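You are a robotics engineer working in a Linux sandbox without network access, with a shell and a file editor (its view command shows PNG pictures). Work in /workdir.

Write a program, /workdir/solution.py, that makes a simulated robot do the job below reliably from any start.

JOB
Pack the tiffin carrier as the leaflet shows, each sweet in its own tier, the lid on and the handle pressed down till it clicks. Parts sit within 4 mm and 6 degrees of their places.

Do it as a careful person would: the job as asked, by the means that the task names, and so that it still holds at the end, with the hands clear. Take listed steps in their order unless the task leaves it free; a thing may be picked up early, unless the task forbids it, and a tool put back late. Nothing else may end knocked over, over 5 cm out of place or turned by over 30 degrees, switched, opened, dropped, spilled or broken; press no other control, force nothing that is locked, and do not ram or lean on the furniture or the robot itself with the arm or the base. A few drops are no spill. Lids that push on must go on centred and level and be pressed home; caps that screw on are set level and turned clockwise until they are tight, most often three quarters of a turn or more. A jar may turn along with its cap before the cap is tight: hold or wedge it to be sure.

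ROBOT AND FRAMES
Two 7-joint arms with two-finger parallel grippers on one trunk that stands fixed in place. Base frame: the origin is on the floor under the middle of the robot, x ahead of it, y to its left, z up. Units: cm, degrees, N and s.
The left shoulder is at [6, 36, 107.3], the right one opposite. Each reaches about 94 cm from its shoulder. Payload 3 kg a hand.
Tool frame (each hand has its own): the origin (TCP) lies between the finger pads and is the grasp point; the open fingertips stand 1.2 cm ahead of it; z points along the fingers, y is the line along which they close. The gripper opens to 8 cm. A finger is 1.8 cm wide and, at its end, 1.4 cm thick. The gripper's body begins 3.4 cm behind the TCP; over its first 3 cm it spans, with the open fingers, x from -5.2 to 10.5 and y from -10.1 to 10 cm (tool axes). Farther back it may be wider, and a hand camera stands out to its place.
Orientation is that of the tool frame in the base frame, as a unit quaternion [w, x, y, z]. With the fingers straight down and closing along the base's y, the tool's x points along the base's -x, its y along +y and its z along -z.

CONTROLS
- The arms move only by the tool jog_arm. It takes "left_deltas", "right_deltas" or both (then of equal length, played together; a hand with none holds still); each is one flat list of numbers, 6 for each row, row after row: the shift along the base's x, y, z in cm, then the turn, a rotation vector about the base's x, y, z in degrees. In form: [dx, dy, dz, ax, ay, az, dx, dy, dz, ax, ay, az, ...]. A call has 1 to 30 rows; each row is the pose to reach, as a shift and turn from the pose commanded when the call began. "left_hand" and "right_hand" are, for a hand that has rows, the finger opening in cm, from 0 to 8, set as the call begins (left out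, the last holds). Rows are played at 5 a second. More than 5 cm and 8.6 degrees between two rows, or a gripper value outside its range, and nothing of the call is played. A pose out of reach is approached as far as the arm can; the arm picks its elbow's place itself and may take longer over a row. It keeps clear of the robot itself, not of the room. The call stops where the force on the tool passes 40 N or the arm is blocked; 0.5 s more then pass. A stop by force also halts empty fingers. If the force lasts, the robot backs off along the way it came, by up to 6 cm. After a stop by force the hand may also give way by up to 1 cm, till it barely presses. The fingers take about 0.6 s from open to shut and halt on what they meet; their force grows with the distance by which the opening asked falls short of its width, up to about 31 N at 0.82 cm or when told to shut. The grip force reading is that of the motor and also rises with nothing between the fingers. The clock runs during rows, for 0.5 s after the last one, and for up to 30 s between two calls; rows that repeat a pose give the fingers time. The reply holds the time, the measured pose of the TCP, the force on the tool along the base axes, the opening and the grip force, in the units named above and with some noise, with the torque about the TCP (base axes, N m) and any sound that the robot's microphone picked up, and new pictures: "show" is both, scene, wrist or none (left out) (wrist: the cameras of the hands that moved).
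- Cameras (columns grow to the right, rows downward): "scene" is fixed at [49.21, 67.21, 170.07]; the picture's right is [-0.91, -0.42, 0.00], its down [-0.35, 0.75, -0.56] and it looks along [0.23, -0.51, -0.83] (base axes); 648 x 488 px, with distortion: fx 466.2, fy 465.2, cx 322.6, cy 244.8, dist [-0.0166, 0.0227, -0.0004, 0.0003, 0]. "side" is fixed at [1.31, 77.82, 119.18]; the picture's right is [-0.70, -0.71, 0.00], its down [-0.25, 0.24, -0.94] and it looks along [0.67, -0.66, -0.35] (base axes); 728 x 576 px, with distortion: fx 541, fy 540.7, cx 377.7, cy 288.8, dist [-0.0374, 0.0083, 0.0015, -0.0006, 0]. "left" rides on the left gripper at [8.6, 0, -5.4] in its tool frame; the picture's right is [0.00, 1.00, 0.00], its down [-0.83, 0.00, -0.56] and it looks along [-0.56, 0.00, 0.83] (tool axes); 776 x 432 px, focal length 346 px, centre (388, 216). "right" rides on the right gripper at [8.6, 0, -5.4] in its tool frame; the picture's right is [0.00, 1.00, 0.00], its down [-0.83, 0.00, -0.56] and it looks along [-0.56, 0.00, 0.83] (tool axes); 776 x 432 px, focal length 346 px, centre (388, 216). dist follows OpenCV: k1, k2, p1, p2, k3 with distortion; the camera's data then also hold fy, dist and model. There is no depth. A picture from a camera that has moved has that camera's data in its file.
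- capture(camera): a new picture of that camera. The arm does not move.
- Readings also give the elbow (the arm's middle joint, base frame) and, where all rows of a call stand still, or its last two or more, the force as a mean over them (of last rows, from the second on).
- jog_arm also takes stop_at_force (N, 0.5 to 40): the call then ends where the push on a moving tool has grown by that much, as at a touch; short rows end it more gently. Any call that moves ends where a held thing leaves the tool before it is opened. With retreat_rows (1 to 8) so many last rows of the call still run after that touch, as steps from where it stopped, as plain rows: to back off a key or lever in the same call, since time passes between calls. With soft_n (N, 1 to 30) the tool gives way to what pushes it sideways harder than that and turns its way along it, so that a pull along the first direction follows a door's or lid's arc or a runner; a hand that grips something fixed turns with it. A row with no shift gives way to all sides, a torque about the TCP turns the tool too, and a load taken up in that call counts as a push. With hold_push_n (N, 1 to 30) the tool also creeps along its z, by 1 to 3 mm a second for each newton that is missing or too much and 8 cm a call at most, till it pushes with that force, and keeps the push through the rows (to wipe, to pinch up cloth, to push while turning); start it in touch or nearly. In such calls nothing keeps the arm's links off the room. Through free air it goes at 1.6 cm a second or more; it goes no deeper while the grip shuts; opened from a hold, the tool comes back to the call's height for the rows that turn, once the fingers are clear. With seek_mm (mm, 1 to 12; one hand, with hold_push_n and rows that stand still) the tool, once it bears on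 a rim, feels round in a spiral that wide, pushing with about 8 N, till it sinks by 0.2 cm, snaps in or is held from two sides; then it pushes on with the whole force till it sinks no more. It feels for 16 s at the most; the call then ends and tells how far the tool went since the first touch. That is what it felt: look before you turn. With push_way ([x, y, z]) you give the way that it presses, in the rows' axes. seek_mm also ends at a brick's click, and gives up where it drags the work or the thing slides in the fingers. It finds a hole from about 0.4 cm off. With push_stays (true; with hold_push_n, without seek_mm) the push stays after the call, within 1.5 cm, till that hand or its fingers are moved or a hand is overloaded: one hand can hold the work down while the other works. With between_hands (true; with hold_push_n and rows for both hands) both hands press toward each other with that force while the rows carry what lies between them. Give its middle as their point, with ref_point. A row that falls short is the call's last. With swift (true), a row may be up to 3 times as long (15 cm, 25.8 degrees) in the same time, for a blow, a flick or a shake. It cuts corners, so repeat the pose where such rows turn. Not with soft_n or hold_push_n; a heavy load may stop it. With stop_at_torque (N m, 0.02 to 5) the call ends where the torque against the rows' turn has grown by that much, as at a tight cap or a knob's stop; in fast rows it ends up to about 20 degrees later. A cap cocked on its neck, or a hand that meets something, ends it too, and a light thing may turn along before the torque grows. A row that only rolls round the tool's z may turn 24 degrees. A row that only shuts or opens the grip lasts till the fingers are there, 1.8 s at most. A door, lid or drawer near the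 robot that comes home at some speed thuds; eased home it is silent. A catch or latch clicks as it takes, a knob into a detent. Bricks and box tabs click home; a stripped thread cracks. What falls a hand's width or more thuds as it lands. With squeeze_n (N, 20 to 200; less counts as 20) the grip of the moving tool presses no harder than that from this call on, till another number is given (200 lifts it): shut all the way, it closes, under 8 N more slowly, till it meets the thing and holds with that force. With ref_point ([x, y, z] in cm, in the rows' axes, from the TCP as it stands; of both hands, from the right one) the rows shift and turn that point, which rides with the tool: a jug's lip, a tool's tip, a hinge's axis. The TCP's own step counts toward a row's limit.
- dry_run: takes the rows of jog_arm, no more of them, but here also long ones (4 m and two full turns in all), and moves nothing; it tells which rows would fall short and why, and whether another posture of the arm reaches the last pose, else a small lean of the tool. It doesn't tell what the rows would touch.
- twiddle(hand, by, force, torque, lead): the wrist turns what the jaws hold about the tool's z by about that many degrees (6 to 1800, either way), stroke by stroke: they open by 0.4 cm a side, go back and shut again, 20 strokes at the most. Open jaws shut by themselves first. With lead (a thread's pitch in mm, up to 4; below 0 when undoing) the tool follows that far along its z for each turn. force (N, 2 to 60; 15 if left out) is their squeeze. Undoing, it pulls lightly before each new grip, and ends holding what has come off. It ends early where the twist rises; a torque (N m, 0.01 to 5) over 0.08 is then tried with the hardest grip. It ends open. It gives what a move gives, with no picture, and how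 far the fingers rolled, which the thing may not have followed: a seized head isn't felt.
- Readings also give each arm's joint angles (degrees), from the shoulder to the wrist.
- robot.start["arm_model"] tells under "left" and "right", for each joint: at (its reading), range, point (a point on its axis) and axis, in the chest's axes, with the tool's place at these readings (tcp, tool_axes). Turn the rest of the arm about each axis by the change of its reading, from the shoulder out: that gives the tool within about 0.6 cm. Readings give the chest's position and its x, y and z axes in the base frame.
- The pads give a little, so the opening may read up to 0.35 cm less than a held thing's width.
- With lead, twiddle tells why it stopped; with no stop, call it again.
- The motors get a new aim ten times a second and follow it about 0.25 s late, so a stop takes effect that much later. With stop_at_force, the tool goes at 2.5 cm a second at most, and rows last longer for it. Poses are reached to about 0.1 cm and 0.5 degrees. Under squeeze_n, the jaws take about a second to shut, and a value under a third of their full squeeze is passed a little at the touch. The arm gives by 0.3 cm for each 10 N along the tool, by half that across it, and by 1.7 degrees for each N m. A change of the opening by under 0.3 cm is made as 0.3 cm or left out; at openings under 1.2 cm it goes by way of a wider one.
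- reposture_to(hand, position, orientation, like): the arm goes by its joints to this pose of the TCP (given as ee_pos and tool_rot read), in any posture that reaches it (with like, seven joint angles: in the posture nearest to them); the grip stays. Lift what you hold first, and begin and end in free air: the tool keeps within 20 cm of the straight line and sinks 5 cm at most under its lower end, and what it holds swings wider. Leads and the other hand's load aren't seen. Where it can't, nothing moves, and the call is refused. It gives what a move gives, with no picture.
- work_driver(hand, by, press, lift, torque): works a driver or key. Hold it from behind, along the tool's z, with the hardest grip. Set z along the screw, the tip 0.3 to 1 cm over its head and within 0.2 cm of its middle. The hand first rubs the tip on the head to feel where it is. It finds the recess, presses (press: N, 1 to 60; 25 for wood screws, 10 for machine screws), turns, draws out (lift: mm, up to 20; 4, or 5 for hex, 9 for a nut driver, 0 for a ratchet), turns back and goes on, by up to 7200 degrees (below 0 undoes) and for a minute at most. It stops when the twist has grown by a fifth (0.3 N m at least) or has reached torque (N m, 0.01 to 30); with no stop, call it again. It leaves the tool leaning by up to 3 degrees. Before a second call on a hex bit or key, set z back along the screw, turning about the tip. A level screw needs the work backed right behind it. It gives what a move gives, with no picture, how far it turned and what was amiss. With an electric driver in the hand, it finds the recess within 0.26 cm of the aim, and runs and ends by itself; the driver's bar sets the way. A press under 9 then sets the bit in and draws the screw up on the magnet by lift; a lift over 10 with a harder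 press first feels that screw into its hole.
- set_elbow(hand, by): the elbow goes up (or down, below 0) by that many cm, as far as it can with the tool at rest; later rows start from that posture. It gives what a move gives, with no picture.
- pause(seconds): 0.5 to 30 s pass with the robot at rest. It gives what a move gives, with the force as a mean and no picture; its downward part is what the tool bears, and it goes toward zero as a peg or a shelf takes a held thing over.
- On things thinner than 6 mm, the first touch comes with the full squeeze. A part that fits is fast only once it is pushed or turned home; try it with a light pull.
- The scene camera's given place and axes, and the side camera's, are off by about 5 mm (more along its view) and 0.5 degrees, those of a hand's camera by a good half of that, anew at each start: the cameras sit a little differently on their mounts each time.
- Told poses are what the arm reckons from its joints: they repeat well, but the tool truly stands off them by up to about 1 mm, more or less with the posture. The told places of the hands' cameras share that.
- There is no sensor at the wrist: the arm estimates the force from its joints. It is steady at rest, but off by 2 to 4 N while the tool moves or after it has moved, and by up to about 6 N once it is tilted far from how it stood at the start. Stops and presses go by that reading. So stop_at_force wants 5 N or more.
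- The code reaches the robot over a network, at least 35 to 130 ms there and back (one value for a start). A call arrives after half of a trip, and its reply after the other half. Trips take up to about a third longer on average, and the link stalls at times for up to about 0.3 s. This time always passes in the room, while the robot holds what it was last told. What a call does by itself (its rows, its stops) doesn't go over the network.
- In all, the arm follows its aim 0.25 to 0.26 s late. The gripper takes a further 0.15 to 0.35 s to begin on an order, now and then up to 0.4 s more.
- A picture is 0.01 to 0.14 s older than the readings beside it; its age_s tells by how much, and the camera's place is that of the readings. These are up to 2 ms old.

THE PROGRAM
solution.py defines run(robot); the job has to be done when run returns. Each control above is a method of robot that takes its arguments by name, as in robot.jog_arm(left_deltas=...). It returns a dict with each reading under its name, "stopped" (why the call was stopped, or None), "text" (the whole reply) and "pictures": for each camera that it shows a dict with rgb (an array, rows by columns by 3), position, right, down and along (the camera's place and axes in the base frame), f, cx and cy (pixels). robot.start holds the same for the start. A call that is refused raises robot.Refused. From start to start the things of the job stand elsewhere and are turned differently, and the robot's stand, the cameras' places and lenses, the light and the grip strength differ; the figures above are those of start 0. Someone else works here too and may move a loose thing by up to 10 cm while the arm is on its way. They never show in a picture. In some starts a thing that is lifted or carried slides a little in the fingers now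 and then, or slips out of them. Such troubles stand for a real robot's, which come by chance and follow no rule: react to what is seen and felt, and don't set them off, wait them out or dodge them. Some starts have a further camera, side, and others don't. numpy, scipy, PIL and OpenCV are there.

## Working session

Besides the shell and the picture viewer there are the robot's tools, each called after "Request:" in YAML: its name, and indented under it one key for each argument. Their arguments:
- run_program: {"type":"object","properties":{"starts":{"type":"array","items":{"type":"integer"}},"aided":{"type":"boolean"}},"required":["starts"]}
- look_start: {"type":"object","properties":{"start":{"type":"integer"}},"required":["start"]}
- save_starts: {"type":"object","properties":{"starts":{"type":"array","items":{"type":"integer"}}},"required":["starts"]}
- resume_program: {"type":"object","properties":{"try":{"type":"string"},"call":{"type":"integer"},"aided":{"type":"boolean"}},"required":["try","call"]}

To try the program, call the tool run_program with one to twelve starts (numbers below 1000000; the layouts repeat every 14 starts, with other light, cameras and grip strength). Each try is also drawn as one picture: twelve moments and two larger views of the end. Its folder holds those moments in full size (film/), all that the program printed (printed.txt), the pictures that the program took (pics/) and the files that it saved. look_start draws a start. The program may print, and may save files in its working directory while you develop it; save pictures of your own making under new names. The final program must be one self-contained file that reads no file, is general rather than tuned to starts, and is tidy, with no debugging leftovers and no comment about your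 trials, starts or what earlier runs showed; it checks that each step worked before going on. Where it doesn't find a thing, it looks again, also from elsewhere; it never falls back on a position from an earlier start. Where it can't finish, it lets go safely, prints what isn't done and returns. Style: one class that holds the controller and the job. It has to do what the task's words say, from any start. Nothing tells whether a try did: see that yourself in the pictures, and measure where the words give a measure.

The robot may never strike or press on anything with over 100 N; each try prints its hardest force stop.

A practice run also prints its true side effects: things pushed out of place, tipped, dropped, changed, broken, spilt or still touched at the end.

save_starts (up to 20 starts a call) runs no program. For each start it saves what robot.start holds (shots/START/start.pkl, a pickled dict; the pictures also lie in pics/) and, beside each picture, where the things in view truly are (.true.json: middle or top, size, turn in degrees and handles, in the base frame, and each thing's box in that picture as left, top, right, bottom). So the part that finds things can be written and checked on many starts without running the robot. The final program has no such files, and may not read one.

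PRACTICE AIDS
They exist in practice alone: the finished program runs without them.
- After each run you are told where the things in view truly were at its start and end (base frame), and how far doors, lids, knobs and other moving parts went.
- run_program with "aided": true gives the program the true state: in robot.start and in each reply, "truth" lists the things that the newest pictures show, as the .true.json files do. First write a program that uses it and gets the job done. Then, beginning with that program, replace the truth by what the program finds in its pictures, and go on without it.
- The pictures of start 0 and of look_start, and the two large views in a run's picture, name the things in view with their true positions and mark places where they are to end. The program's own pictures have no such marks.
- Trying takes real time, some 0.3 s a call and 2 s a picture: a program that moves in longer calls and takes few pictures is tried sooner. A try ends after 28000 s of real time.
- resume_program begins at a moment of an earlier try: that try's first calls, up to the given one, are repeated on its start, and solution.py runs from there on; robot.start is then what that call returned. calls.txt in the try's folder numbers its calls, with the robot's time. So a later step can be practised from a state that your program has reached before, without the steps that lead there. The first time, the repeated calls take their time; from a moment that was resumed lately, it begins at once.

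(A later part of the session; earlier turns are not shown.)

```bash
cd /workdir/dev; cat src/4_plan.py
```

```text
# ------------------------------------------------------------------------------ planning
# A world maps the names of the things that stand on the table to their shapes and poses.

SIDES = {"left": 1, "right": -1}
SWEET_RELEASE = 5.3  # an opening just clear of a sweet, that fits inside a tier
TRANSIT = TABLE + 26  # a height of the TCP at which hand and load pass over the carrier
LEANS = (0, 10, -10, 20, -20, 30, -30, 40, -40)
NEAR_EDGE = 54.5  # x of the table's edge
HANDLE_GRIP = pose((0, 0, 6.6), (0, 180, 0))  # the tool on the upright handle
OFFER = turned(180) @ pose(turn=(41, 0, 0))  # the handle as the right hand holds it out to the left


def other_than(hand):
    return "right" if hand == "left" else "left"


def shoulder(hand):
    return np.array([6, 36 * SIDES[hand], 107.3])


def down(point, yaw=0.0, lean=0.0):
    """A tool pose with the fingers down, leaning about the line along which they close."""
    return pose(point, (0, 0, yaw)) @ pose(turn=(0, 180 + lean, 0))


def levelled(where, height=0.0):
    """The pose stood upright about the point at that height on its axis."""
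    return pose(carry(where, (0, 0, height)), (0, 0, heading(where[:, 0]))) @ raised(-height)


def on_table(where):
    return pose((*where[:2, 3], TABLE), (0, 0, heading(where[:, 0])))


def make_grip(cost, closing, held, opening, yaw, lean):
    """A way to take a part, with the tool's pose on it as the fingers close and once it hangs in them."""
    return Record(cost=cost + abs(lean) / 15, pose=closing, held=held, opening=opening, yaw=yaw, lean=lean)


def grips(name):
    """The ways to take a part that rests on the table."""
    if name == "frame":
        ways = [(0, (x, 0, 15.5), yaw, 3) for x in (6.6, -6.6) for yaw in (90, -90)]
    elif name == "handle":
        ways = [(0, (x, 5.4, 2.2), yaw, 4) for x in (6.6, -6.6) for yaw in (90, -90)]
        ways += [(0.5, (x, 0, 1.8), yaw, 4) for x in (0, 2.2, -2.2) for yaw in (0, 180)]
    elif name in TIERS:
        ways = [(abs(angle % 180 - 90) / 20, carry(turned(angle), (5.35, 0, 4)), angle + quarter, 3)
                for angle in range(0, 360, 15) if 30 <= angle % 180 <= 150 for quarter in (90, -90)]
    else:
        point, opening = ((0, 0, 3.35), 4.5) if name == "lid" else ((0, 0, 2.68), 6.6)
        ways = [(0, point, yaw, opening) for yaw in np.arange(7.5, 360, 15)]
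    found = []
    for cost, point, yaw, opening in ways:
        for lean in LEANS:
            held = inv(SHAPES[name].rest) @ down(point, yaw, lean)
            found.append(make_grip(cost, held, held, opening, yaw, lean))
            # Pinched aslant from outside, a tier tips up until its wall lies flat on the pads.
            for slant in (10, 20, 30) * (name in TIERS and abs(lean) <= 10):
                tipped = pose(point, slant * unit(np.cross((0, 0, 1), point))) @ down((0, 0, 0), yaw, lean)
                found.append(make_grip(cost + slant / 8, tipped, held, 3.6, yaw, lean))
    return found


GRIPS = {name: grips(name) for name in ORDER}
BAR_GRIPS = [make_grip(0, tool, tool, 4.5, yaw, lean) for yaw, lean in product((0, 180), LEANS[:5])
             for tool in [HANDLE_GRIP @ turned(yaw) @ pose(turn=(0, lean, 0))]]  # for the upright handle


def posture(hand, tool):
    """The reach to spare, the wrist's roll from mid range, and points along wrist and forearm."""
    base, z = shoulder(hand), tool[:3, 2]
    wrist, elbow = tool[:3, 3] - 20.7 * z, base
    for _ in range(2):
        back = unit(elbow - wrist - z * ((elbow - wrist) @ z))
        joint = wrist + 8.8 * back
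        span = norm(joint - base)
        if elbow is base:
            spare = 71.9 - span
        out, along = (joint - base) / span, span / 2 - 238 / span
        elbow = base + along * out + np.sqrt(max(32.7 ** 2 - along ** 2, 0)) * unit((0, 0, 1) - out * out[2])
    across = tool[:3, :3] @ np.array([back @ tool[:3, 1], -back @ tool[:3, 0], 0])
    roll = heading((back @ tool[:3, 0], back @ tool[:3, 1])) + 45 * SIDES[hand]
    inner = joint + 7 * SIDES[hand] * across
    return spare, (roll + 180) % 360 - 180, np.array([wrist, joint, inner, inner + 10 * unit(elbow - joint)])


def reach_into(site, hand):
    """The reach that the hand has to spare at the bottom of a carrier that stands there."""
    return posture(hand, down(carry(site, (0, 0, 3.5))))[0]


def strain(hand, tool):
    """What it costs the arm to hold a pose: infinite beyond its reach or its wrist's range."""
    spare, roll, _ = posture(hand, tool)
    if spare < 0.7 or abs(roll) > 152:
        return np.inf
    return 0.7 * max(3 - spare, 0) + (roll / 150) ** 4


def hand_blocks(hand, opening):
    """The hand as boxes (centre, half size, rounding) in the tool frame; the first four are fingers."""
    y = opening / 2
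    return np.array([(0, y + 0.72, 0.25, 0.9, 0.72, 0.95, 0), (0, -y - 0.72, 0.25, 0.9, 0.72, 0.95, 0),
                     (0, y + 1.3, -2.05, 1.05, 1.3, 1.35, 0), (0, -y - 1.3, -2.05, 1.05, 1.3, 1.35, 0),
                     (0, 0, -6.85, 3.1, 10.1, 3.45, 0), (-4.1, 0, -6.2, 1.1, 1.6, 1.8, 0),
                     (6.8, 0, -7, 3.7, 1.4, 3, 0), (0, 0, -20, 0, 0, 6, 4.5),
                     (3.9, 3.9 * SIDES[hand], -13.8, 0, 0, 0, 3)])


def clearance(hand, tool, opening, foreign, own):
    """The gap that hand and arm leave to the table, its far side and the given points.

    The fingers are free to touch the own points.
    """
    blocks, points = hand_blocks(hand, opening), np.r_[foreign, own]
    local = carry(inv(tool), points)
    near = np.flatnonzero(norm(local + (0, 0, 10), axis=1) < 22)
    gaps = norm(np.maximum(abs(local[near, None] - blocks[:, :3]) - blocks[:, 3:6], 0), axis=2) - blocks[:, 6]
    gaps[near >= len(foreign), :4] = np.inf
    corners = carry(tool, blocks[:7, None, :3] + blocks[:7, None, 3:6] * CORNERS)
    heights = corners[..., 2] - TABLE
    tall = points[points[:, 2] > TABLE + 8]
    arm = norm(tall[:, None] - posture(hand, tool)[2], axis=2) - 6.5
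    return min(gaps.min(initial=9), arm.min(initial=9), 5 * heights[:4].min(), heights[4:].min() - 0.8,
               (97 + 0.5 * heights - corners[..., 0]).min())


def crowding(gap):
    return max(2.5 - gap, 0) if gap > 0.5 else np.inf


def cloud(world, *left_out):
    return np.vstack([np.zeros((0, 3))] + [carry(where, part.solid) for name, (part, where) in world.items()
                                           if name not in left_out])


def at_height(tool, height):
    """The pose raised to that height, if it is lower."""
    return raised(max(height - tool[2, 3], 0)) @ tool


def grips_of(name, where):
    return BAR_GRIPS if name == "handle" and upright(where) else GRIPS[name]


def grasp_pose(name, where):
    return levelled(where, 2.4) if name in SWEETS and upright(where) else where


def pick_cost(world, name, hand, grip):
    part, where = world[name]
    tool = grasp_pose(name, where) @ grip.pose
    foreign, own = cloud(world, name), carry(where, part.solid)
    askew = 15 * abs(where[:3, 2] @ tool[:3, 1]) * (name in SWEETS)
    gap = min(clearance(hand, tool @ raised(back), grip.opening, foreign, own) for back in (0, -5))
    return askew + crowding(gap)


def place_cost(world, name, hand, tool, opening, onto=None):
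    cost = max(strain(hand, tool), strain(hand, at_height(tool, TRANSIT)))
    if cost < np.inf:
        own = cloud({onto: world[onto]} if onto else {})
        cost += crowding(clearance(hand, tool, opening, cloud(world, name, onto), own))
    return cost


def plan_move(world, name, goals, ways, hands=SIDES, onto=None, suits=lambda goal: True):
    """The cheapest hand, grip and goal to bring a part to one of the goals (cost, pose), or None."""
    where = grasp_pose(name, world[name][1])
    picks = [(grip.cost + strain(hand, where @ grip.pose), hand, grip) for hand in hands for grip in ways]
    best, placings, suited = Record(cost=np.inf), {}, {}
    for cost, hand, grip in sorted(picks, key=lambda pick: pick[0]):
        if cost >= best.cost:
            break
        cost += pick_cost(world, name, hand, grip)
        for index, (extra, goal) in enumerate(goals):
            if cost + extra >= best.cost:
                continue
            tool = goal @ grip.held
            key = hand, (tool.round(2) + 0).tobytes()
            if key not in placings:
                placings[key] = place_cost(world, name, hand, tool, grip.opening, onto)
            if cost + extra + placings[key] < best.cost:
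                if index not in suited:
                    suited[index] = suits(goal)
                if suited[index]:
                    best = Record(cost=cost + extra + placings[key], hand=hand, grip=grip, goal=goal)
    return best if best.cost < np.inf else None


def turns_of(name):
    """The turns about its axis that leave a part the same."""
    return [turned(yaw) for yaw in range(0, 360, 15 if name in SWEETS or name == "lid" else 180)]


def seats_of(world, name):
    return [world["frame"][1] @ raised(SEATS[name]) @ turn for turn in turns_of(name)]


def plan_packing(world, name):
    """The move that takes a part to its seat; for a lying handle, to where the left hand takes it over."""
    ways = [way for way in grips_of(name, world[name][1]) if name not in SWEETS or not way.lean]
    if name != "handle" or upright(world[name][1]):
        return plan_move(world, name, [(0, seat) for seat in seats_of(world, name)], ways, onto="frame")
    goals, others = [], cKDTree(cloud(world, name)[:, :2])
    for x, y, z in product((66, 73), range(-28, 21, 8), (5, 8, 12, 18, 27)):
        offer = pose((x, y, TABLE + z)) @ OFFER
        room = others.query(carry(offer, SHAPES[name].solid)[:, :2])[0].min()
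        cost = z / 4 + (73 - x) / 8 + crowding(room - 3)
        goals.append((cost + place_cost(world, name, "left", offer @ HANDLE_GRIP, 5), offer))
    ways = [way for way in ways if way.yaw == -90 and abs(way.lean) <= 10]
    return plan_move(world, name, goals, ways, ["right"])


def plan_overlook(site):
    """The hand and its pose for a look down into the carrier."""
    ways = [(hand, down((*site[:2, 3], TRANSIT + 2), yaw)) for hand in SIDES for yaw in range(0, 360, 30)]
    return min(ways, key=lambda way: strain(*way) + min(strain(way[0], raised(-22) @ way[1]), 9))


def plan_vantage(world, name, view, tool, held):
    """A pose near the tool's from which its camera sees the part past what is held, with that over the table."""
    part, where = world[name]

    def cost(target):
        shown = in_sight(view, carry(tool @ inv(target) @ where, part.solid), held).sum()
        outside = max(NEAR_EDGE + 8 - target[0, 3], target[1, 3] - 70, 0) * len(held)
        return place_cost(world, None, view.hand, target, 8) + outside - min(shown, 160) / 8

    shifts = np.r_[circle(8, 0, 12), circle(15, 0, 12)]
    return min((at_height(pose(shift) @ tool, TRANSIT) for shift in shifts), key=cost)


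def plan_centring(world, name):
    """The hand, its pose and its opening to take a sweet inside its tier, and the shift toward the middle."""
    where, axis = world[name][1], world["frame"][1][:3, 3]
    inward, ways = (axis - where[:3, 3]) * (1, 1, 0), []
    openings = enumerate((5.8, SWEET_RELEASE))
    for yaw, lean, aside, (narrow, opening) in product(range(0, 360, 8), LEANS[:5], (0, 0.7, -0.7), openings):
        tool = down(carry(where, (0, 0, 3.2)), yaw, lean) @ pose((aside, 0, 0))
        corners = carry(tool, CORNERS * (0.9, opening / 2 + 1.5, 1.2))
        extent = norm((corners - axis)[:, :2], axis=1).max()
        if extent < 5.3:
            ways.append((15 * max(extent - 4.8, 0) + 2 * abs(aside) + abs(lean) / 10 + narrow, tool, opening))
    best = Record(cost=np.inf)
    for (cost, tool, opening), hand in product(sorted(ways, key=lambda way: way[0]), SIDES):
        if cost < best.cost:
            cost += place_cost(world, name, hand, tool, opening, "frame")
        for extra, shift in ((0, pose(inward)), (3, pose(inward / 2))):
            if cost + extra < best.cost:
                total = cost + extra + place_cost(world, name, hand, shift @ tool, opening, "frame")
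                if total < best.cost:
                    best = Record(cost=total, hand=hand, tool=tool, opening=opening, shift=shift)
    return best if best.cost < np.inf else None


def free_spots(world, name, bare, hands):
    """Bare places for a part, well within reach of the hands and apart from each other, best first.

    hands: for each the distance that it reaches with ease, and the most that going farther may cost.
    """
    radius = 7.3 if name not in SWEETS else 2.6
    under = norm((GRID - world[name][1][:3, 3])[..., :2], axis=2) < radius * (name not in SWEETS)
    room = cv2.distanceTransform(np.uint8(bare | under), cv2.DIST_L2, 5) - radius
    spots, others = GRID[room > 0.5], cloud(world, name)
    gaps = cKDTree(others[:, :2]).query(spots[:, :2])[0] - radius
    costs = np.where(gaps > 1, 0.4 * np.maximum(8 - gaps, 0), np.inf)
    costs += 0.5 * np.maximum(3 - room[room > 0.5], 0)
    for hand, (comfort, most) in hands.items():
        costs += np.clip(0.6 * (norm((spots - shoulder(hand))[:, :2], axis=1) - comfort), 0, most)
    costs += (0.25 if name == "frame" else 0.1) * np.maximum(NEAR_EDGE + 16 - spots[:, 0], 0)
    costs += 0.25 * np.maximum(spots[:, 1] - 60, 0)
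    if name != "frame":
        costs += 0.4 * np.maximum(24 - norm((spots - world["frame"][1][:3, 3])[:, :2], axis=1), 0)
    costs += 0.02 * norm((spots - world[name][1][:3, 3])[:, :2], axis=1)
    found = []
    while len(found) < 8 and costs.min(initial=np.inf) < np.inf:
        found.append((costs.min(), spots[costs.argmin()]))
        costs[norm(spots - found[-1][1], axis=1) < 5] = np.inf
    return found


def plan_staging(world, name, bare):
    """The move that brings a part to a free place from which it can be packed."""
    where, rest, finishers = world[name][1], SHAPES[name].rest, ["right"]
    if upright(where):
        rest, finishers = np.eye(4), [hand for hand in SIDES if reach_into(world["frame"][1], hand) > 1]
    plans = []
    for hand in SIDES:
        spots = [spot for last in finishers
                 for spot in free_spots(world, name, bare, {hand: (78, 99), last: (72, 99)})[:3]]
        goals = [(cost, pose(spot, (0, 0, yaw)) @ rest) for cost, spot in spots for yaw in range(0, 360, 45)]
        plans.append(plan_move(world, name, goals, grips_of(name, where), [hand],
                               suits=lambda goal: plan_packing({**world, name: (SHAPES[name], goal)}, name)))
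    return min(filter(None, plans), key=lambda plan: plan.cost, default=None)


def plan_righting(world, name, bare):
    """The move that turns an overturned sweet so far that it drops onto its side, or from there onto its base.

    Where no hand can turn it, it is first brought to a better place as it lies.
    """
    lying, height, tilts, spins = ON_SIDE, 2.3, (0, 12, 25, ON_SIDE), [0]
    if tilt_of(world[name][1]) > 125:
        lying, height, tilts, spins = ON_TOP, 1.55, (100, ON_TOP), range(0, 180, 20)
    spots = [spot for hand in SIDES for spot in free_spots(world, name, bare, {hand: (64, 99)})[:2]]
    plans = []
    for spin in map(turned, spins):
        pinch = spin @ pose((0, 0, height), (0, -lying, 0))
        ways = [make_grip(0, tool, tool, 6.6, yaw, lean) for yaw, lean in product((0, 180), (*LEANS, 50))
                for tool in [pinch @ down((0, 0, 0), yaw, lean)]]
        goals = [(cost + tilt / 8 + 20 * (tilt == lying), pose(spot, (0, 0, yaw)) @ tipped(tilt) @ inv(spin))
                 for cost, spot in spots for tilt in tilts for yaw in range(0, 360, 45)]
        plans.append(plan_move(world, name, goals, ways))
    return min(filter(None, plans), key=lambda plan: plan.cost, default=None)


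def can_lift(world, name):
    where = grasp_pose(name, world[name][1])
    return any(strain(hand, where @ grip.pose) < np.inf and pick_cost(world, name, hand, grip) < np.inf
               for grip in GRIPS[name] for hand in SIDES)


def outlook(world, first):
    """What packing the parts from the first on would cost, with the things standing as they do."""
    world, total = dict(world), 0
    for count in range(first, len(ORDER)):
        name = ORDER[count]
        world["frame"] = carrier_shape(count), world["frame"][1]
        if name in world:
            plan = plan_packing(world, name)
            total += plan.cost if plan else 10 if can_lift(world, name) else 100
            del world[name]
    return total


def plan_site(world, count, bare):
    """The move that stands the carrier where the rest is best packed, or None if it stands there."""
    part, where = world["frame"]
    lowest, best = outlook(world, count) - 4 if reach_into(where, "left") > 1.5 else np.inf, None
    for cost, spot in free_spots(world, "frame", bare, {"left": (75, 99), "right": (76, 5)}):
        if cost > 20 or lowest < 16 and best:
            break
        goals = [(abs(yaw % 180 - 90) / 60, pose(spot, (0, 0, yaw))) for yaw in range(0, 360, 30)]
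        plan = plan_move(world, "frame", goals, GRIPS["frame"])
        total = plan.cost + outlook({**world, "frame": (part, plan.goal)}, count) if plan else np.inf
        if total < lowest:
            lowest, best = total, plan
    return best


def waypoints(hand, start, target, stride, least=1):
    """Poses along the straight way; the wrist rolls the way round that stays within its range."""
    def split(tool):
        swing = Rotation.align_vectors([tool[:3, 2]], [(0, 0, -1)])[0].as_rotvec(degrees=True)
        about = heading(tool[:3, 3] - shoulder(hand)) - 45 * SIDES[hand] + posture(hand, tool)[1]
        yaw = heading(-(pose(turn=-swing) @ tool)[:, 0])
        return np.r_[tool[:3, 3], swing, about + (yaw - about + 180) % 360 - 180]

    first, change = split(start), split(target) - split(start)
    count = max(int(max(norm(change[:3]) / stride, (norm(change[3:6]) + abs(change[6])) / 7.5)) + 1, least)
    steps = first + change * np.arange(1, count + 1)[:, None] / count
    return [pose(step[:3], step[3:6]) @ down((0, 0, 0), step[6]) for step in steps]


def ground_track(things, bare, hand, ends, radius):
    """The corners of a way between the ends over bare table, where a slip does the least harm."""
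    cells, tall = GRID[..., :2], things[things[:, 2] > TABLE + 8]
    gap, gap_to_tall = (cKDTree(points[:, :2]).query(cells)[0] for points in (things, tall))
    room = cv2.distanceTransform(np.uint8(bare), cv2.DIST_L2, 5)
    reach = max(70, *norm(ends - shoulder(hand)[:2], axis=1))
    risk = (1 + 8 * np.clip(1 + (radius - gap) / 3, 0, 1) + 6 * (gap_to_tall < 13) + 2 * (room < radius)
            + 0.8 * np.maximum(NEAR_EDGE + radius + 6 - cells[..., 0], 0) + np.maximum(cells[..., 0] - 88, 0)
            + 4 * np.maximum(norm(cells - shoulder(hand)[:2], axis=2) - reach, 0))
    nodes = np.r_[ends, cells[::3, ::3].reshape(-1, 2)]
    a, b = cKDTree(nodes).query_pairs(16, output_type="ndarray").T
    passed = nodes[a, None] + np.linspace(0.05, 0.95, 10)[:, None] * (nodes[b] - nodes[a])[:, None]
    rows, columns = np.clip(np.rint(passed - cells[0, 0]), 0, np.subtract(risk.shape, 1)).astype(int).T
    costs = risk[rows, columns].mean(0) * norm(nodes[b] - nodes[a], axis=1) + 0.5
    onward = dijkstra(csr_matrix((costs, (a, b)), (len(nodes),) * 2), False, 1, return_predecessors=True)[1]
    track = [0]
    while track[-1] != 1:
        track.append(onward[track[-1]])
    return nodes[track]


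def low_route(world, bare, hand, body, start, target):
    """Poses that carry a load (body: its points in the tool frame) no higher than need be."""
    things, middle = cloud(world), body.mean(0)
    radius = max(norm(((body - middle) @ tool[:3, :3].T)[:, :2], axis=1).max() for tool in (start, target))
    ends = np.array([carry(tool, middle)[:2] for tool in (start, target)])
    track = ground_track(things, bare, hand, ends, radius)
    run = np.r_[0, np.cumsum(norm(np.diff(track, axis=0), axis=1))]
    tools = [start, *waypoints(hand, start, target, 99, int(run[-1] / 2.5) + 1)]
    for index, along in enumerate(np.linspace(0, run[-1], len(tools))):
        spot = np.array([np.interp(along, run, track[:, axis]) for axis in (0, 1)])
        bottom = [*carry(tools[index], middle)[:2], carry(tools[index], body)[:, 2].min()]
        overreach = 0.7 - posture(hand, pose(np.r_[spot, TABLE + 2.2] - bottom) @ tools[index])[0]
        spot += max(overreach, 0) * unit(shoulder(hand)[:2] - spot)
        floor = things[norm(things[:, :2] - spot, axis=1) < radius + 1.5, 2].max(initial=TABLE)
        low = pose(np.r_[spot, floor + 2.2] - bottom) @ tools[index]
        too_low = (lift for lift in range(22, -1, -2)
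                   if clearance(hand, raised(lift) @ low, 4, things, things[:0]) < 1.5)
        tools[index] = raised(next(too_low, -2) + 2) @ low
    tools[0], tools[-1] = at_height(tools[0], start[2, 3]), at_height(tools[-1], target[2, 3])
    heights, steps = np.array([tool[2, 3] for tool in tools]), np.arange(len(tools))
    ramped = [at_height(tool, (heights - 4 * abs(steps - index)).max()) for index, tool in enumerate(tools)]
    tools = [start, *ramped, target]
    return [step for a, b in zip(tools, tools[1:]) for step in waypoints(hand, a, b, 2.8)]
```

```bash
cd /workdir/dev; cat src/5_job.py
```

```text
# ------------------------------------------------------------------------------ the job

LOOKOUTS = [{"left": down((56, 32, 110)), "right": down((56, -16, 110))},
            {"left": down((68, 16, 106), 75), "right": down((68, -28, 106), 75)},
            {"left": down((68, 48, 106), -75), "right": down((68, 4, 106), -75)}]
SEARCH_ORDER = ["lid", *TIERS, *SWEETS, "frame", "handle"]  # the most distinctive first
SOFT_OPENINGS = (4.6, 4.5, 4.4)  # one of them holds a sweet with about 2 N
PLAY = np.array([0.3, 0.08, 0.3, 1.5, 3, 1.5])  # how far a part shifts and turns in the fingers (tool axes)
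SWEET_PLAY = (0.04, 0.02, 0.4, 0.5, 1, 1)
EASY_POSTURE = [0, -15, 0, 135, 0, 55, 0]  # joint angles with the elbow up
TIP = 17.5  # height of the uprights
TRIES = 10  # for each part


class TiffinPacker:
    """Controller and job. A step that goes wrong raises RuntimeError and is tried again."""

    def __init__(self, robot):
        self.robot, self.readings = robot, robot.start
        self.mounts = {hand: np.eye(4) for hand in SIDES}  # corrections of the cameras' poses
        self.places = {}  # where the things on the table stand; "frame" is the growing carrier
        self.loads = {}  # for a hand that holds a part: its name and its pose in the tool frame
        self.packed = 1  # how many parts of ORDER the carrier is made of
        self.bare = np.zeros(GRID.shape[:2], bool)  # where there is room on the table top
        self.calibrated = self.sited = self.clicked = False

    # -------------------------------------------------------------------------- moving

    def tool(self, hand):
        w, x, y, z = self.readings[f"{hand}_tool_rot"]
        return pose(self.readings[f"{hand}_ee_pos"], Rotation.from_quat([x, y, z, w]).as_rotvec(degrees=True))

    def width(self, hand):
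        return self.readings[f"{hand}_width"]

    def jog(self, hand, poses, opening=None, **options):
        """Plays the poses. Gives the reason if the move was cut short."""
        for first in range(0, len(poses), 20):
            start = self.tool(hand)
            if first and apart(start, poses[first - 1])[0] > 0.5:
                break
            rows = [np.r_[step[:3, 3] - start[:3, 3], turn_of(step @ inv(start))]
                    for step in poses[first:first + 20]]
            options[f"{hand}_deltas"] = np.ravel(rows).round(3).tolist()
            if opening is not None:
                options[f"{hand}_hand"] = float(opening)
            self.readings = self.robot.jog_arm(**options)
            self.clicked |= "snap" in str(self.readings.get("heard"))
            if hand in self.loads and self.width(hand) < 0.15:
                raise RuntimeError(f"the {self.loads.pop(hand).name} slipped out of the fingers")
            if self.readings["stopped"]:
                return self.readings["stopped"]
        return ""

    def set_fingers(self, hand, opening, squeeze=200):
        self.jog(hand, [self.tool(hand)], opening, squeeze_n=squeeze)

    def grip_forces(self, hand):
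        """Three readings of the grip force, which is noisy, once the jaws have come to rest."""
        widths, forces = [], []
        while len(widths) < 3 or len(widths) < 7 and np.ptp(widths[-3:]) > 0.1:
            self.readings = self.robot.pause(seconds=0.5)
            widths.append(self.width(hand))
            forces.append(self.readings[f"{hand}_gripper_force"])
        return forces[-3:]

    def close_softly(self, hand, name):
        """Closes on a sweet no further than it takes to hold it. The jaws make no small steps, so they
        open again before they close a little more."""
        wide = self.width(hand)
        for opening in SOFT_OPENINGS:
            self.set_fingers(hand, opening, squeeze=20)
            if DEBUG is not None: DEBUG.append(('note', '   closed', opening, self.width(hand)))
            if np.mean(self.grip_forces(hand)) > 1.1:
                return
            self.set_fingers(hand, wide)
        raise RuntimeError(f"the fingers missed the {name}")

    def false_alarm(self, hand, stopped):
        """Tells whether a move was stopped for a lost load, though the hand holds what it should."""
        if "left the tool" in stopped and hand in self.loads:
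            self.check_load(hand, self.look(hand))
        return "left the tool" in stopped

    def feel(self, hand, target, force, stride=0.5):
        """Goes toward the target until something resists with that force; tells whether it did."""
        for _ in range(3):
            stopped = self.jog(hand, waypoints(hand, self.tool(hand), target, stride), stop_at_force=force)
            if not self.false_alarm(hand, stopped):
                break
        return bool(stopped)

    def move(self, hand, target, opening=None, within=0.5, route=None):
        """Goes through free air, straight or by the route, to within that distance of the target."""
        route = route or partial(waypoints, hand, stride=2.8 if hand in self.loads else 4.5)
        for _ in range(4):
            stopped = self.jog(hand, route(self.tool(hand), target), opening)
            if stopped and not self.false_alarm(hand, stopped):
                raise RuntimeError(f"the {hand} arm was {stopped}")
            distance, angle = apart(self.tool(hand), target)
            if distance < within and angle < 5 * within:
                return
        if distance > 0.5 or angle > 2.5:
            raise RuntimeError(f"the {hand} arm does not get to its pose")

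    def travel(self, hand, target, opening=None):
        """Takes the hand up, across and down to the target."""
        if self.tool(hand)[2, 3] < TRANSIT - 0.5:
            self.move(hand, at_height(self.tool(hand), TRANSIT))
        self.move(hand, at_height(target, TRANSIT), opening)
        if target[2, 3] < TRANSIT:
            self.move(hand, target)

    def convey(self, hand, target):
        """Takes a loaded hand to the target, low over the table."""
        load = self.loads[hand]
        body = carry(load.pose, self.shape_of(load.name).solid)
        self.move(hand, target, route=partial(low_route, self.world(), self.bare, hand, body))

    def wound_up(self, hand):
        """Tells whether the elbow has swung to the side, from where the shoulder may run into its stops."""
        return abs(self.readings[f"{hand}_joint angles"][2]) > 30

    def park(self, hand):
        """Takes the hand out of the way, with the arm in an easy posture."""
        spot = [44, 44 * SIDES[hand], 108]
        self.travel(hand, down(spot), 8)
        if self.wound_up(hand):
            with suppress(self.robot.Refused):
                self.readings = self.robot.reposture_to(hand=hand, position=spot, orientation=[0, 0, 1, 0],
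                                                        like=EASY_POSTURE)

    # -------------------------------------------------------------------------- looking

    def shape_of(self, name):
        return carrier_shape(self.packed) if name == "frame" else SHAPES[name]

    def world(self):
        return {name: (self.shape_of(name), where) for name, where in self.places.items()}

    def world_with_loads(self):
        held = {load.name: (self.shape_of(load.name), self.tool(hand) @ load.pose)
                for hand, load in self.loads.items()}
        return {**self.world(), **held}

    def others(self, name):
        """All that may hide a part: the other things on the table and in the hands."""
        return [thing for other, thing in self.world_with_loads().items() if other != name]

    def look(self, hand):
        picture = self.robot.capture(camera=hand)["pictures"][hand]
        return make_view(picture, hand, self.width(hand), self.mounts[hand])

    def seek(self, name, views, known):
        """Seeks a part on the table; the next one also overturned, in the carrier and leaning on something."""
        spots = GRID[GRID[..., 0] > NEAR_EDGE]
        for _, where in known:
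            spots = spots[norm(spots[:, :2] - where[:2, 3], axis=1) > 4.5]
        if name == ORDER[self.packed] and name in SWEETS:
            found = search_any_way_up(SHAPES[name], spots, views, known)
            if found.sure > 0.65 and not upright(found.pose):
                return found
        ways = [(spots, (0.8, 0.8, 0.02, 0.05, 0.05, 3) if name == "frame" else (0.8, 0.8, 0.4, 2.5, 2.5, 6))]
        if name == ORDER[self.packed] and "frame" in self.places:
            seats = np.array(list(product(range(-2, 3), range(-2, 3), [SEATS[name]])))
            ways += [(carry(self.places["frame"], seats), ways[0][1]), (spots, (0.8, 0.8, 1.2, 10, 10, 6))]
        for spots, spread in ways:
            found = search(self.shape_of(name), spots, views, known, spread)
            if found.sure > SURE:
                break
        return found

    def observe(self, views, wanted=()):
        """Follows the things that the views show; seeks those that have gone and the wanted ones.

        Gives the names of the things that were seen.
        """
        seen, missing = set(), set(wanted)

        def note(name, found):
            if found.sure > SURE:
                self.places[name] = on_table(found.pose) if name == "frame" else found.pose
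                seen.add(name)
                missing.discard(name)
            else:
                missing.add(name)

        for name, (part, where) in self.world().items():
            near = views_of(part, where, views, self.others(name), 2)
            if near and name in SWEETS and not upright(where):
                missing.add(name)
            elif near:
                spread = (0.5, 0.5, 0.02, 0.05, 0.05, 3) if name == "frame" else (0.5, 0.5, 0.2, 1.5, 1.5, 3)
                note(name, recognise(part, where, near, spread, self.others(name)))
        for name in [name for name in SEARCH_ORDER if name in missing]:
            known = [thing for other, thing in self.world().items() if other not in missing]
            note(name, self.seek(name, views, known))
        return seen

    def survey(self, thorough=False):
        """Looks over the table, and from further places as long as a loose thing isn't seen."""
        views, loose = [], ["frame", *ORDER[self.packed:]]
        for hand in filter(self.wound_up, SIDES):
            self.park(hand)
        for lookout in LOOKOUTS:
            for hand in sorted(SIDES, key=lambda hand: SIDES[hand] * (self.tool(hand) - lookout[hand])[1, 3]):
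                self.travel(hand, lookout[hand], 8)
                views.append(self.look(hand))
            if not thorough or lookout is LOOKOUTS[-1]:
                seen = self.observe(views, loose)
                if seen >= set(loose):
                    break
        wood, board = (np.array([sample(colour_map(view, colour), project(view, GRID)) for view in views])
                       for colour in ("wood", "board"))
        self.bare |= wood.max(0) > 0.3
        self.bare &= board.sum(0) <= 0.6 * np.maximum(wood, board).sum(0) + 0.05
        for name in loose[:2]:
            if name not in seen:
                raise RuntimeError(f"the {name} is nowhere to be seen")
        return views

    def calibrate_cameras(self):
        views = self.survey(thorough=True)
        self.mounts = calibrate(views, [thing for name, thing in self.world().items() if name not in SWEETS])
        self.calibrated = True

    def check_place(self, name, view):
        """Makes sure that a part stands where it was seen last, from elsewhere if the view doesn't show it."""
        hand, where = view.hand, self.places[name]
        tool, seen = self.tool(hand), self.observe([view])
        if name not in seen:
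            held = [thing for other, thing in self.world_with_loads().items() if other not in self.places]
            self.travel(hand, plan_vantage(self.world(), name, view, tool, held))
            seen = self.observe([self.look(hand)])
        if name not in seen or displaced(self.places[name], where):
            raise RuntimeError(f"the {name} isn't where it was")
        if displaced(self.tool(hand), tool):
            self.travel(hand, tool)

    def check_load(self, hand, view):
        """Measures how the part lies in the fingers. A sweet can only slide down in them."""
        load, tool = self.loads[hand], self.tool(hand)
        measure = partial(fit, self.shape_of(load.name), tool @ load.pose, [view],
                          others=self.others(load.name), axes=tool)
        found = measure(SWEET_PLAY if load.name in SWEETS else 0.7 * PLAY)
        if DEBUG is not None: fits = [found]
        if load.name not in SWEETS and found.support < 0.7:
            slid = measure(2.5 * PLAY)
            found = slid if slid.support > found.support + 0.08 else found
        if DEBUG is not None: DEBUG.append(('load', hand, load, view, found, fits + [found]))
        if load.name in SWEETS and found.support < 0.7 and max(self.grip_forces(hand)) < 0.5:
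            self.release(hand, SWEET_RELEASE)
            raise RuntimeError(f"the {load.name} slipped out of the fingers")
        if found.support > 0.42:
            load.pose = inv(tool) @ found.pose
        elif load.name not in SWEETS:
            raise RuntimeError(f"the {load.name} isn't seen in the fingers as it was taken")

    # -------------------------------------------------------------------------- handling

    def reach_for(self, hand, name, tool):
        """Brings the open fingers round a part, gently."""
        self.move(hand, tool @ raised(-3.5), within=0.1)
        if self.feel(hand, tool, 8):
            self.move(hand, tool @ raised(-5))
            raise RuntimeError(f"the fingers met something at the {name}")

    def close_on(self, hand, name, expected):
        if name in SWEETS:
            self.close_softly(hand, name)
        else:
            self.set_fingers(hand, 0)
        if self.width(hand) < 0.15:
            self.set_fingers(hand, 3)
            raise RuntimeError(f"the fingers missed the {name}")
        self.loads[hand] = Record(name=name, pose=expected, nominal=expected)

    def release(self, hand, opening):
        del self.loads[hand]
        self.set_fingers(hand, opening)

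    def pick(self, name, plan):
        hand, grip = plan.hand, plan.grip
        self.park(other_than(hand))

        def grasp():
            return grasp_pose(name, self.places[name]) @ grip.pose

        self.travel(hand, raised(7) @ grasp() @ raised(-5), grip.opening)
        self.check_place(name, self.look(hand))
        self.move(hand, grasp() @ raised(-4.5))
        self.check_place(name, self.look(hand))
        self.reach_for(hand, name, grasp())
        self.close_on(hand, name, inv(grip.held))
        where = self.places.pop(name)
        self.loads[hand].pose = inv(grasp_pose(name, where) @ grip.held) @ where
        self.move(hand, raised(2.5) @ self.tool(hand))
        self.check_load(hand, self.look(hand))

    def holding(self, hand, goal):
        """The tool's pose that has the load at the goal.

        A tilted sweet settles level by itself. The fingers go no deeper for one that sits high
        in them, as they would wedge in the tier.
        """
        load = self.loads[hand]
        if load.name not in SWEETS:
            return goal @ inv(load.pose)
        tool = goal @ inv(load.nominal)
        shift = carry(goal, (0, 0, 2.4)) - carry(tool @ load.pose, (0, 0, 2.4))
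        return at_height(pose(shift) @ tool, tool[2, 3])

    def lower(self, hand, goal):
        """Lowers the load until it stands; tells whether that is at the goal."""
        tool = self.holding(hand, goal)
        if self.loads[hand].name in SWEETS:
            self.feel(hand, tool, 6)
        else:
            for force in (7, 12):
                self.feel(hand, raised(-0.5) @ tool, force)
                if self.tool(hand)[2, 3] < tool[2, 3] + 0.35:
                    break
        if DEBUG is not None: DEBUG.append(('lower', hand, tool))
        return self.tool(hand)[2, 3] < tool[2, 3] + 0.8

    def set_down(self, hand, goal):
        name = self.loads[hand].name
        self.convey(hand, raised(2.5) @ self.holding(hand, goal))
        self.lower(hand, goal)
        self.release(hand, self.width(hand) + 2)
        self.places[name] = goal
        self.move(hand, self.tool(hand) @ raised(-5))

    def unload(self, hand):
        """Puts what the hand still holds on a free place of the table."""
        other, name = other_than(hand), self.loads[hand].name
        self.move(other, self.tool(other) @ raised(-4))
        self.park(other)
        world, opening = self.world_with_loads(), self.width(hand) + 2
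        as_held = grounded(SHAPES[name], self.tool(hand) @ self.loads[hand].nominal)
        goals = [(cost, pose(spot, (0, 0, yaw)) @ rest)
                 for cost, spot in free_spots(world, name, self.bare, {hand: (72, 99)})
                 for yaw in range(0, 360, 30)
                 for rest in ([as_held] if name in SWEETS else [SHAPES[name].rest, np.eye(4)])]
        if not goals:
            raise RuntimeError(f"there is no room to put the {name} down")
        costs = [cost + place_cost(world, name, hand, self.holding(hand, goal), opening)
                 for cost, goal in goals]
        self.set_down(hand, goals[np.argmin(costs)][1])

    # -------------------------------------------------------------------------- packing

    def take_over(self, offer):
        """The right hand holds the handle out, and the left takes it by its grip."""
        def grasp():
            self.check_load("right", self.look("right"))
            return self.tool("right") @ self.loads["right"].pose @ HANDLE_GRIP

        self.convey("right", self.holding("right", offer))
        self.travel("left", grasp() @ raised(-12), 4.5)
        self.reach_for("left", "handle", grasp())
        self.close_on("left", "handle", inv(HANDLE_GRIP))
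        self.release("right", 4)
        self.move("right", self.tool("right") @ raised(-6))
        self.park("right")

    def insert(self, name, hand, seat):
        """Takes the held part to its seat (a pose in the carrier), looking twice on the way down."""
        site = self.places["frame"]
        last = TIP - 2.8 if name in TIERS else SEATS[name] + 5.5 if name in SWEETS else TIP + 0.8

        def above(height):
            return raised(height - SEATS[name]) @ self.holding(hand, self.places["frame"] @ seat)

        self.convey(hand, above(TIP + 2.5))
        for height in (TIP + 2.5, last):
            self.move(hand, above(height), within=0.15)
            view = self.look(hand)
            self.check_load(hand, view)
            if height != last:
                self.check_place("frame", view)
            elif "frame" in self.observe([view]) and displaced(self.places["frame"], site):
                raise RuntimeError("the frame isn't where it was")
            self.move(hand, above(height), within=0.06)
        self.clicked = False
        if not self.lower(hand, self.places["frame"] @ seat):
            raise RuntimeError(f"the {name} doesn't go down all the way")
        self.release(hand, SWEET_RELEASE if name in SWEETS else 2.2 if name in TIERS else 4)
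        self.places[name] = self.places["frame"] @ seat

    def inspect(self, name, hand):
        """Looks down at a part in the carrier; gives how far aside, up and turned it is from its seat."""
        if self.tool(hand)[2, 3] < TRANSIT + 1.5:
            self.move(hand, at_height(self.tool(hand), TRANSIT + 2))
        self.set_fingers(hand, 8)
        view = self.look(hand)
        if name not in self.observe([view], [name]):
            raise RuntimeError(f"the {name} isn't seen in the carrier")
        where, seat = self.places[name], self.places["frame"] @ raised(SEATS[name])
        if name in SWEETS and apart(where, seat)[0] < 3:
            guess, spread = pose((*where[:2, 3], seat[2, 3])), (0.3, 0.3, 0.04, 0.3, 0.3, 1)
            where = self.places[name] = fit(SHAPES[name], guess, [view], spread, self.others(name)).pose
        turn = tilt_of(where)
        if name in (*TIERS, "handle"):
            turn = min(apart(where, way)[1] for way in seats_of(self.world(), name))
        if DEBUG is not None: DEBUG.append(('seat', name, view, where, seat, turn))
        return norm((where - seat)[:2, 3]), (where - seat)[2, 3], turn

    def centre_sweet(self, name):
        """Takes a sweet again inside its tier and sets it toward the middle. Gives the hand that did it."""
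        plan = plan_centring(self.world(), name)
        if not plan:
            raise RuntimeError(f"the {name} can't be reached in its tier")
        hand, tool = plan.hand, plan.tool
        self.park(other_than(hand))
        self.travel(hand, raised(4) @ tool, plan.opening)
        self.reach_for(hand, name, tool)
        self.close_softly(hand, name)
        for step in (raised(0.3), raised(0.3) @ plan.shift, plan.shift):
            self.move(hand, step @ tool, within=0.06)
        self.set_fingers(hand, SWEET_RELEASE)
        self.places[name] = plan.shift @ self.places[name]
        return hand

    def right_sweet(self, name):
        """Turns an overturned sweet toward upright; how it comes to rest is seen at the next survey."""
        plan = plan_righting(self.world(), name, self.bare)
        if not plan:
            raise RuntimeError(f"the overturned {name} can't be reached")
        self.pick(name, plan)
        self.set_down(plan.hand, plan.goal)
        del self.places[name]

    def press_handle(self, hand):
        """Presses on the grip with the shut fingers, harder and harder, until the catches click."""
        tools = [self.places["handle"] @ grip.pose for grip in BAR_GRIPS if abs(grip.lean) <= 10]
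        tool = min(tools, key=lambda tool: strain(hand, tool) + abs(tilt_of(tool) - 180) / 5)
        self.travel(hand, raised(4) @ tool, 0)
        for force, stride in ((7, 0.3), (14, 0.2), (22, 0.2), (30, 0.2), (38, 0.4)):
            if not self.clicked:
                self.feel(hand, raised(-1) @ tool, force, stride)

    def settle(self, name, hand):
        """Checks the part that is in the carrier and sees it home; tells whether it is packed now."""
        for slack in (0.2, 0.25, 0.3, 0.33) if name in SWEETS else (1.0,) if name in TIERS else (0.5, 0.5):
            aside, up, turn = self.inspect(name, hand)
            locked = name == "handle" and self.clicked
            if name in SWEETS and slack < aside < 3 and abs(up) < 0.4:
                hand = self.centre_sweet(name)
            elif not locked and (aside > slack or abs(up) > 0.4 or turn > 4.5):
                return False
            elif not locked and name == "handle":
                self.press_handle(hand)
            else:
                del self.places[name]
                self.packed += 1
                return True
        raise RuntimeError(f"the {name} doesn't go home")

    def pack(self, name, plan):
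        hand, seat = plan.hand, inv(self.places["frame"]) @ plan.goal
        self.pick(name, plan)
        if tilt_of(plan.goal) > 10:
            self.take_over(plan.goal)
            goal = min(seats_of(self.world(), name), key=lambda way: strain("left", way @ HANDLE_GRIP))
            hand, seat = "left", inv(self.places["frame"]) @ goal
        self.insert(name, hand, seat)
        if not self.settle(name, hand):
            raise RuntimeError(f"the {name} doesn't sit right")

    def advance(self):
        """Takes the next step: frees the hands, stands the carrier well, or moves the next part."""
        for hand in list(self.loads):
            self.unload(hand)
        if not self.calibrated:
            self.calibrate_cameras()
        self.survey()
        name = ORDER[self.packed]
        if name in SWEETS and not upright(self.places[name]):
            self.right_sweet(name)
            return
        if norm((self.places[name] - self.places["frame"])[:2, 3]) < 3:
            hand, tool = plan_overlook(self.places["frame"])
            self.park(other_than(hand))
            self.travel(hand, tool)
            if self.settle(name, hand):
                return
        world = self.world()
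        if not self.sited and (plan := plan_site(world, self.packed, self.bare)):
            self.pick("frame", plan)
            self.set_down(plan.hand, plan.goal)
            self.sited = True
            return
        self.sited = True
        if plan := plan_packing(world, name):
            self.pack(name, plan)
        elif plan := plan_staging(world, name, self.bare):
            self.pick(name, plan)
            self.set_down(plan.hand, plan.goal)
        else:
            self.sited = False
            raise RuntimeError(f"there is no way to bring the {name} to the carrier")

    def attempt(self, step, *arguments):
        try:
            step(*arguments)
        except (RuntimeError, self.robot.Refused) as trouble:
            print(f"Trouble: {trouble}.")
            if DEBUG is not None: DEBUG.append(('note', 'TROUBLE c%d' % self.robot.calls, trouble))

    def run(self):
        tries = Counter()
        while self.packed < len(ORDER) and tries[self.packed] < TRIES:
            tries[self.packed] += 1
            self.attempt(self.advance)
        for hand in list(self.loads):
            self.attempt(self.unload, hand)
        for hand in SIDES:
            if hand not in self.loads:
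                self.attempt(self.park, hand)
        undone = ", ".join(ORDER[self.packed:])
        print(f"Not packed: {undone}." if undone else "The carrier is packed and its handle has clicked.")


def run(robot):
    TiffinPacker(robot).run()
```

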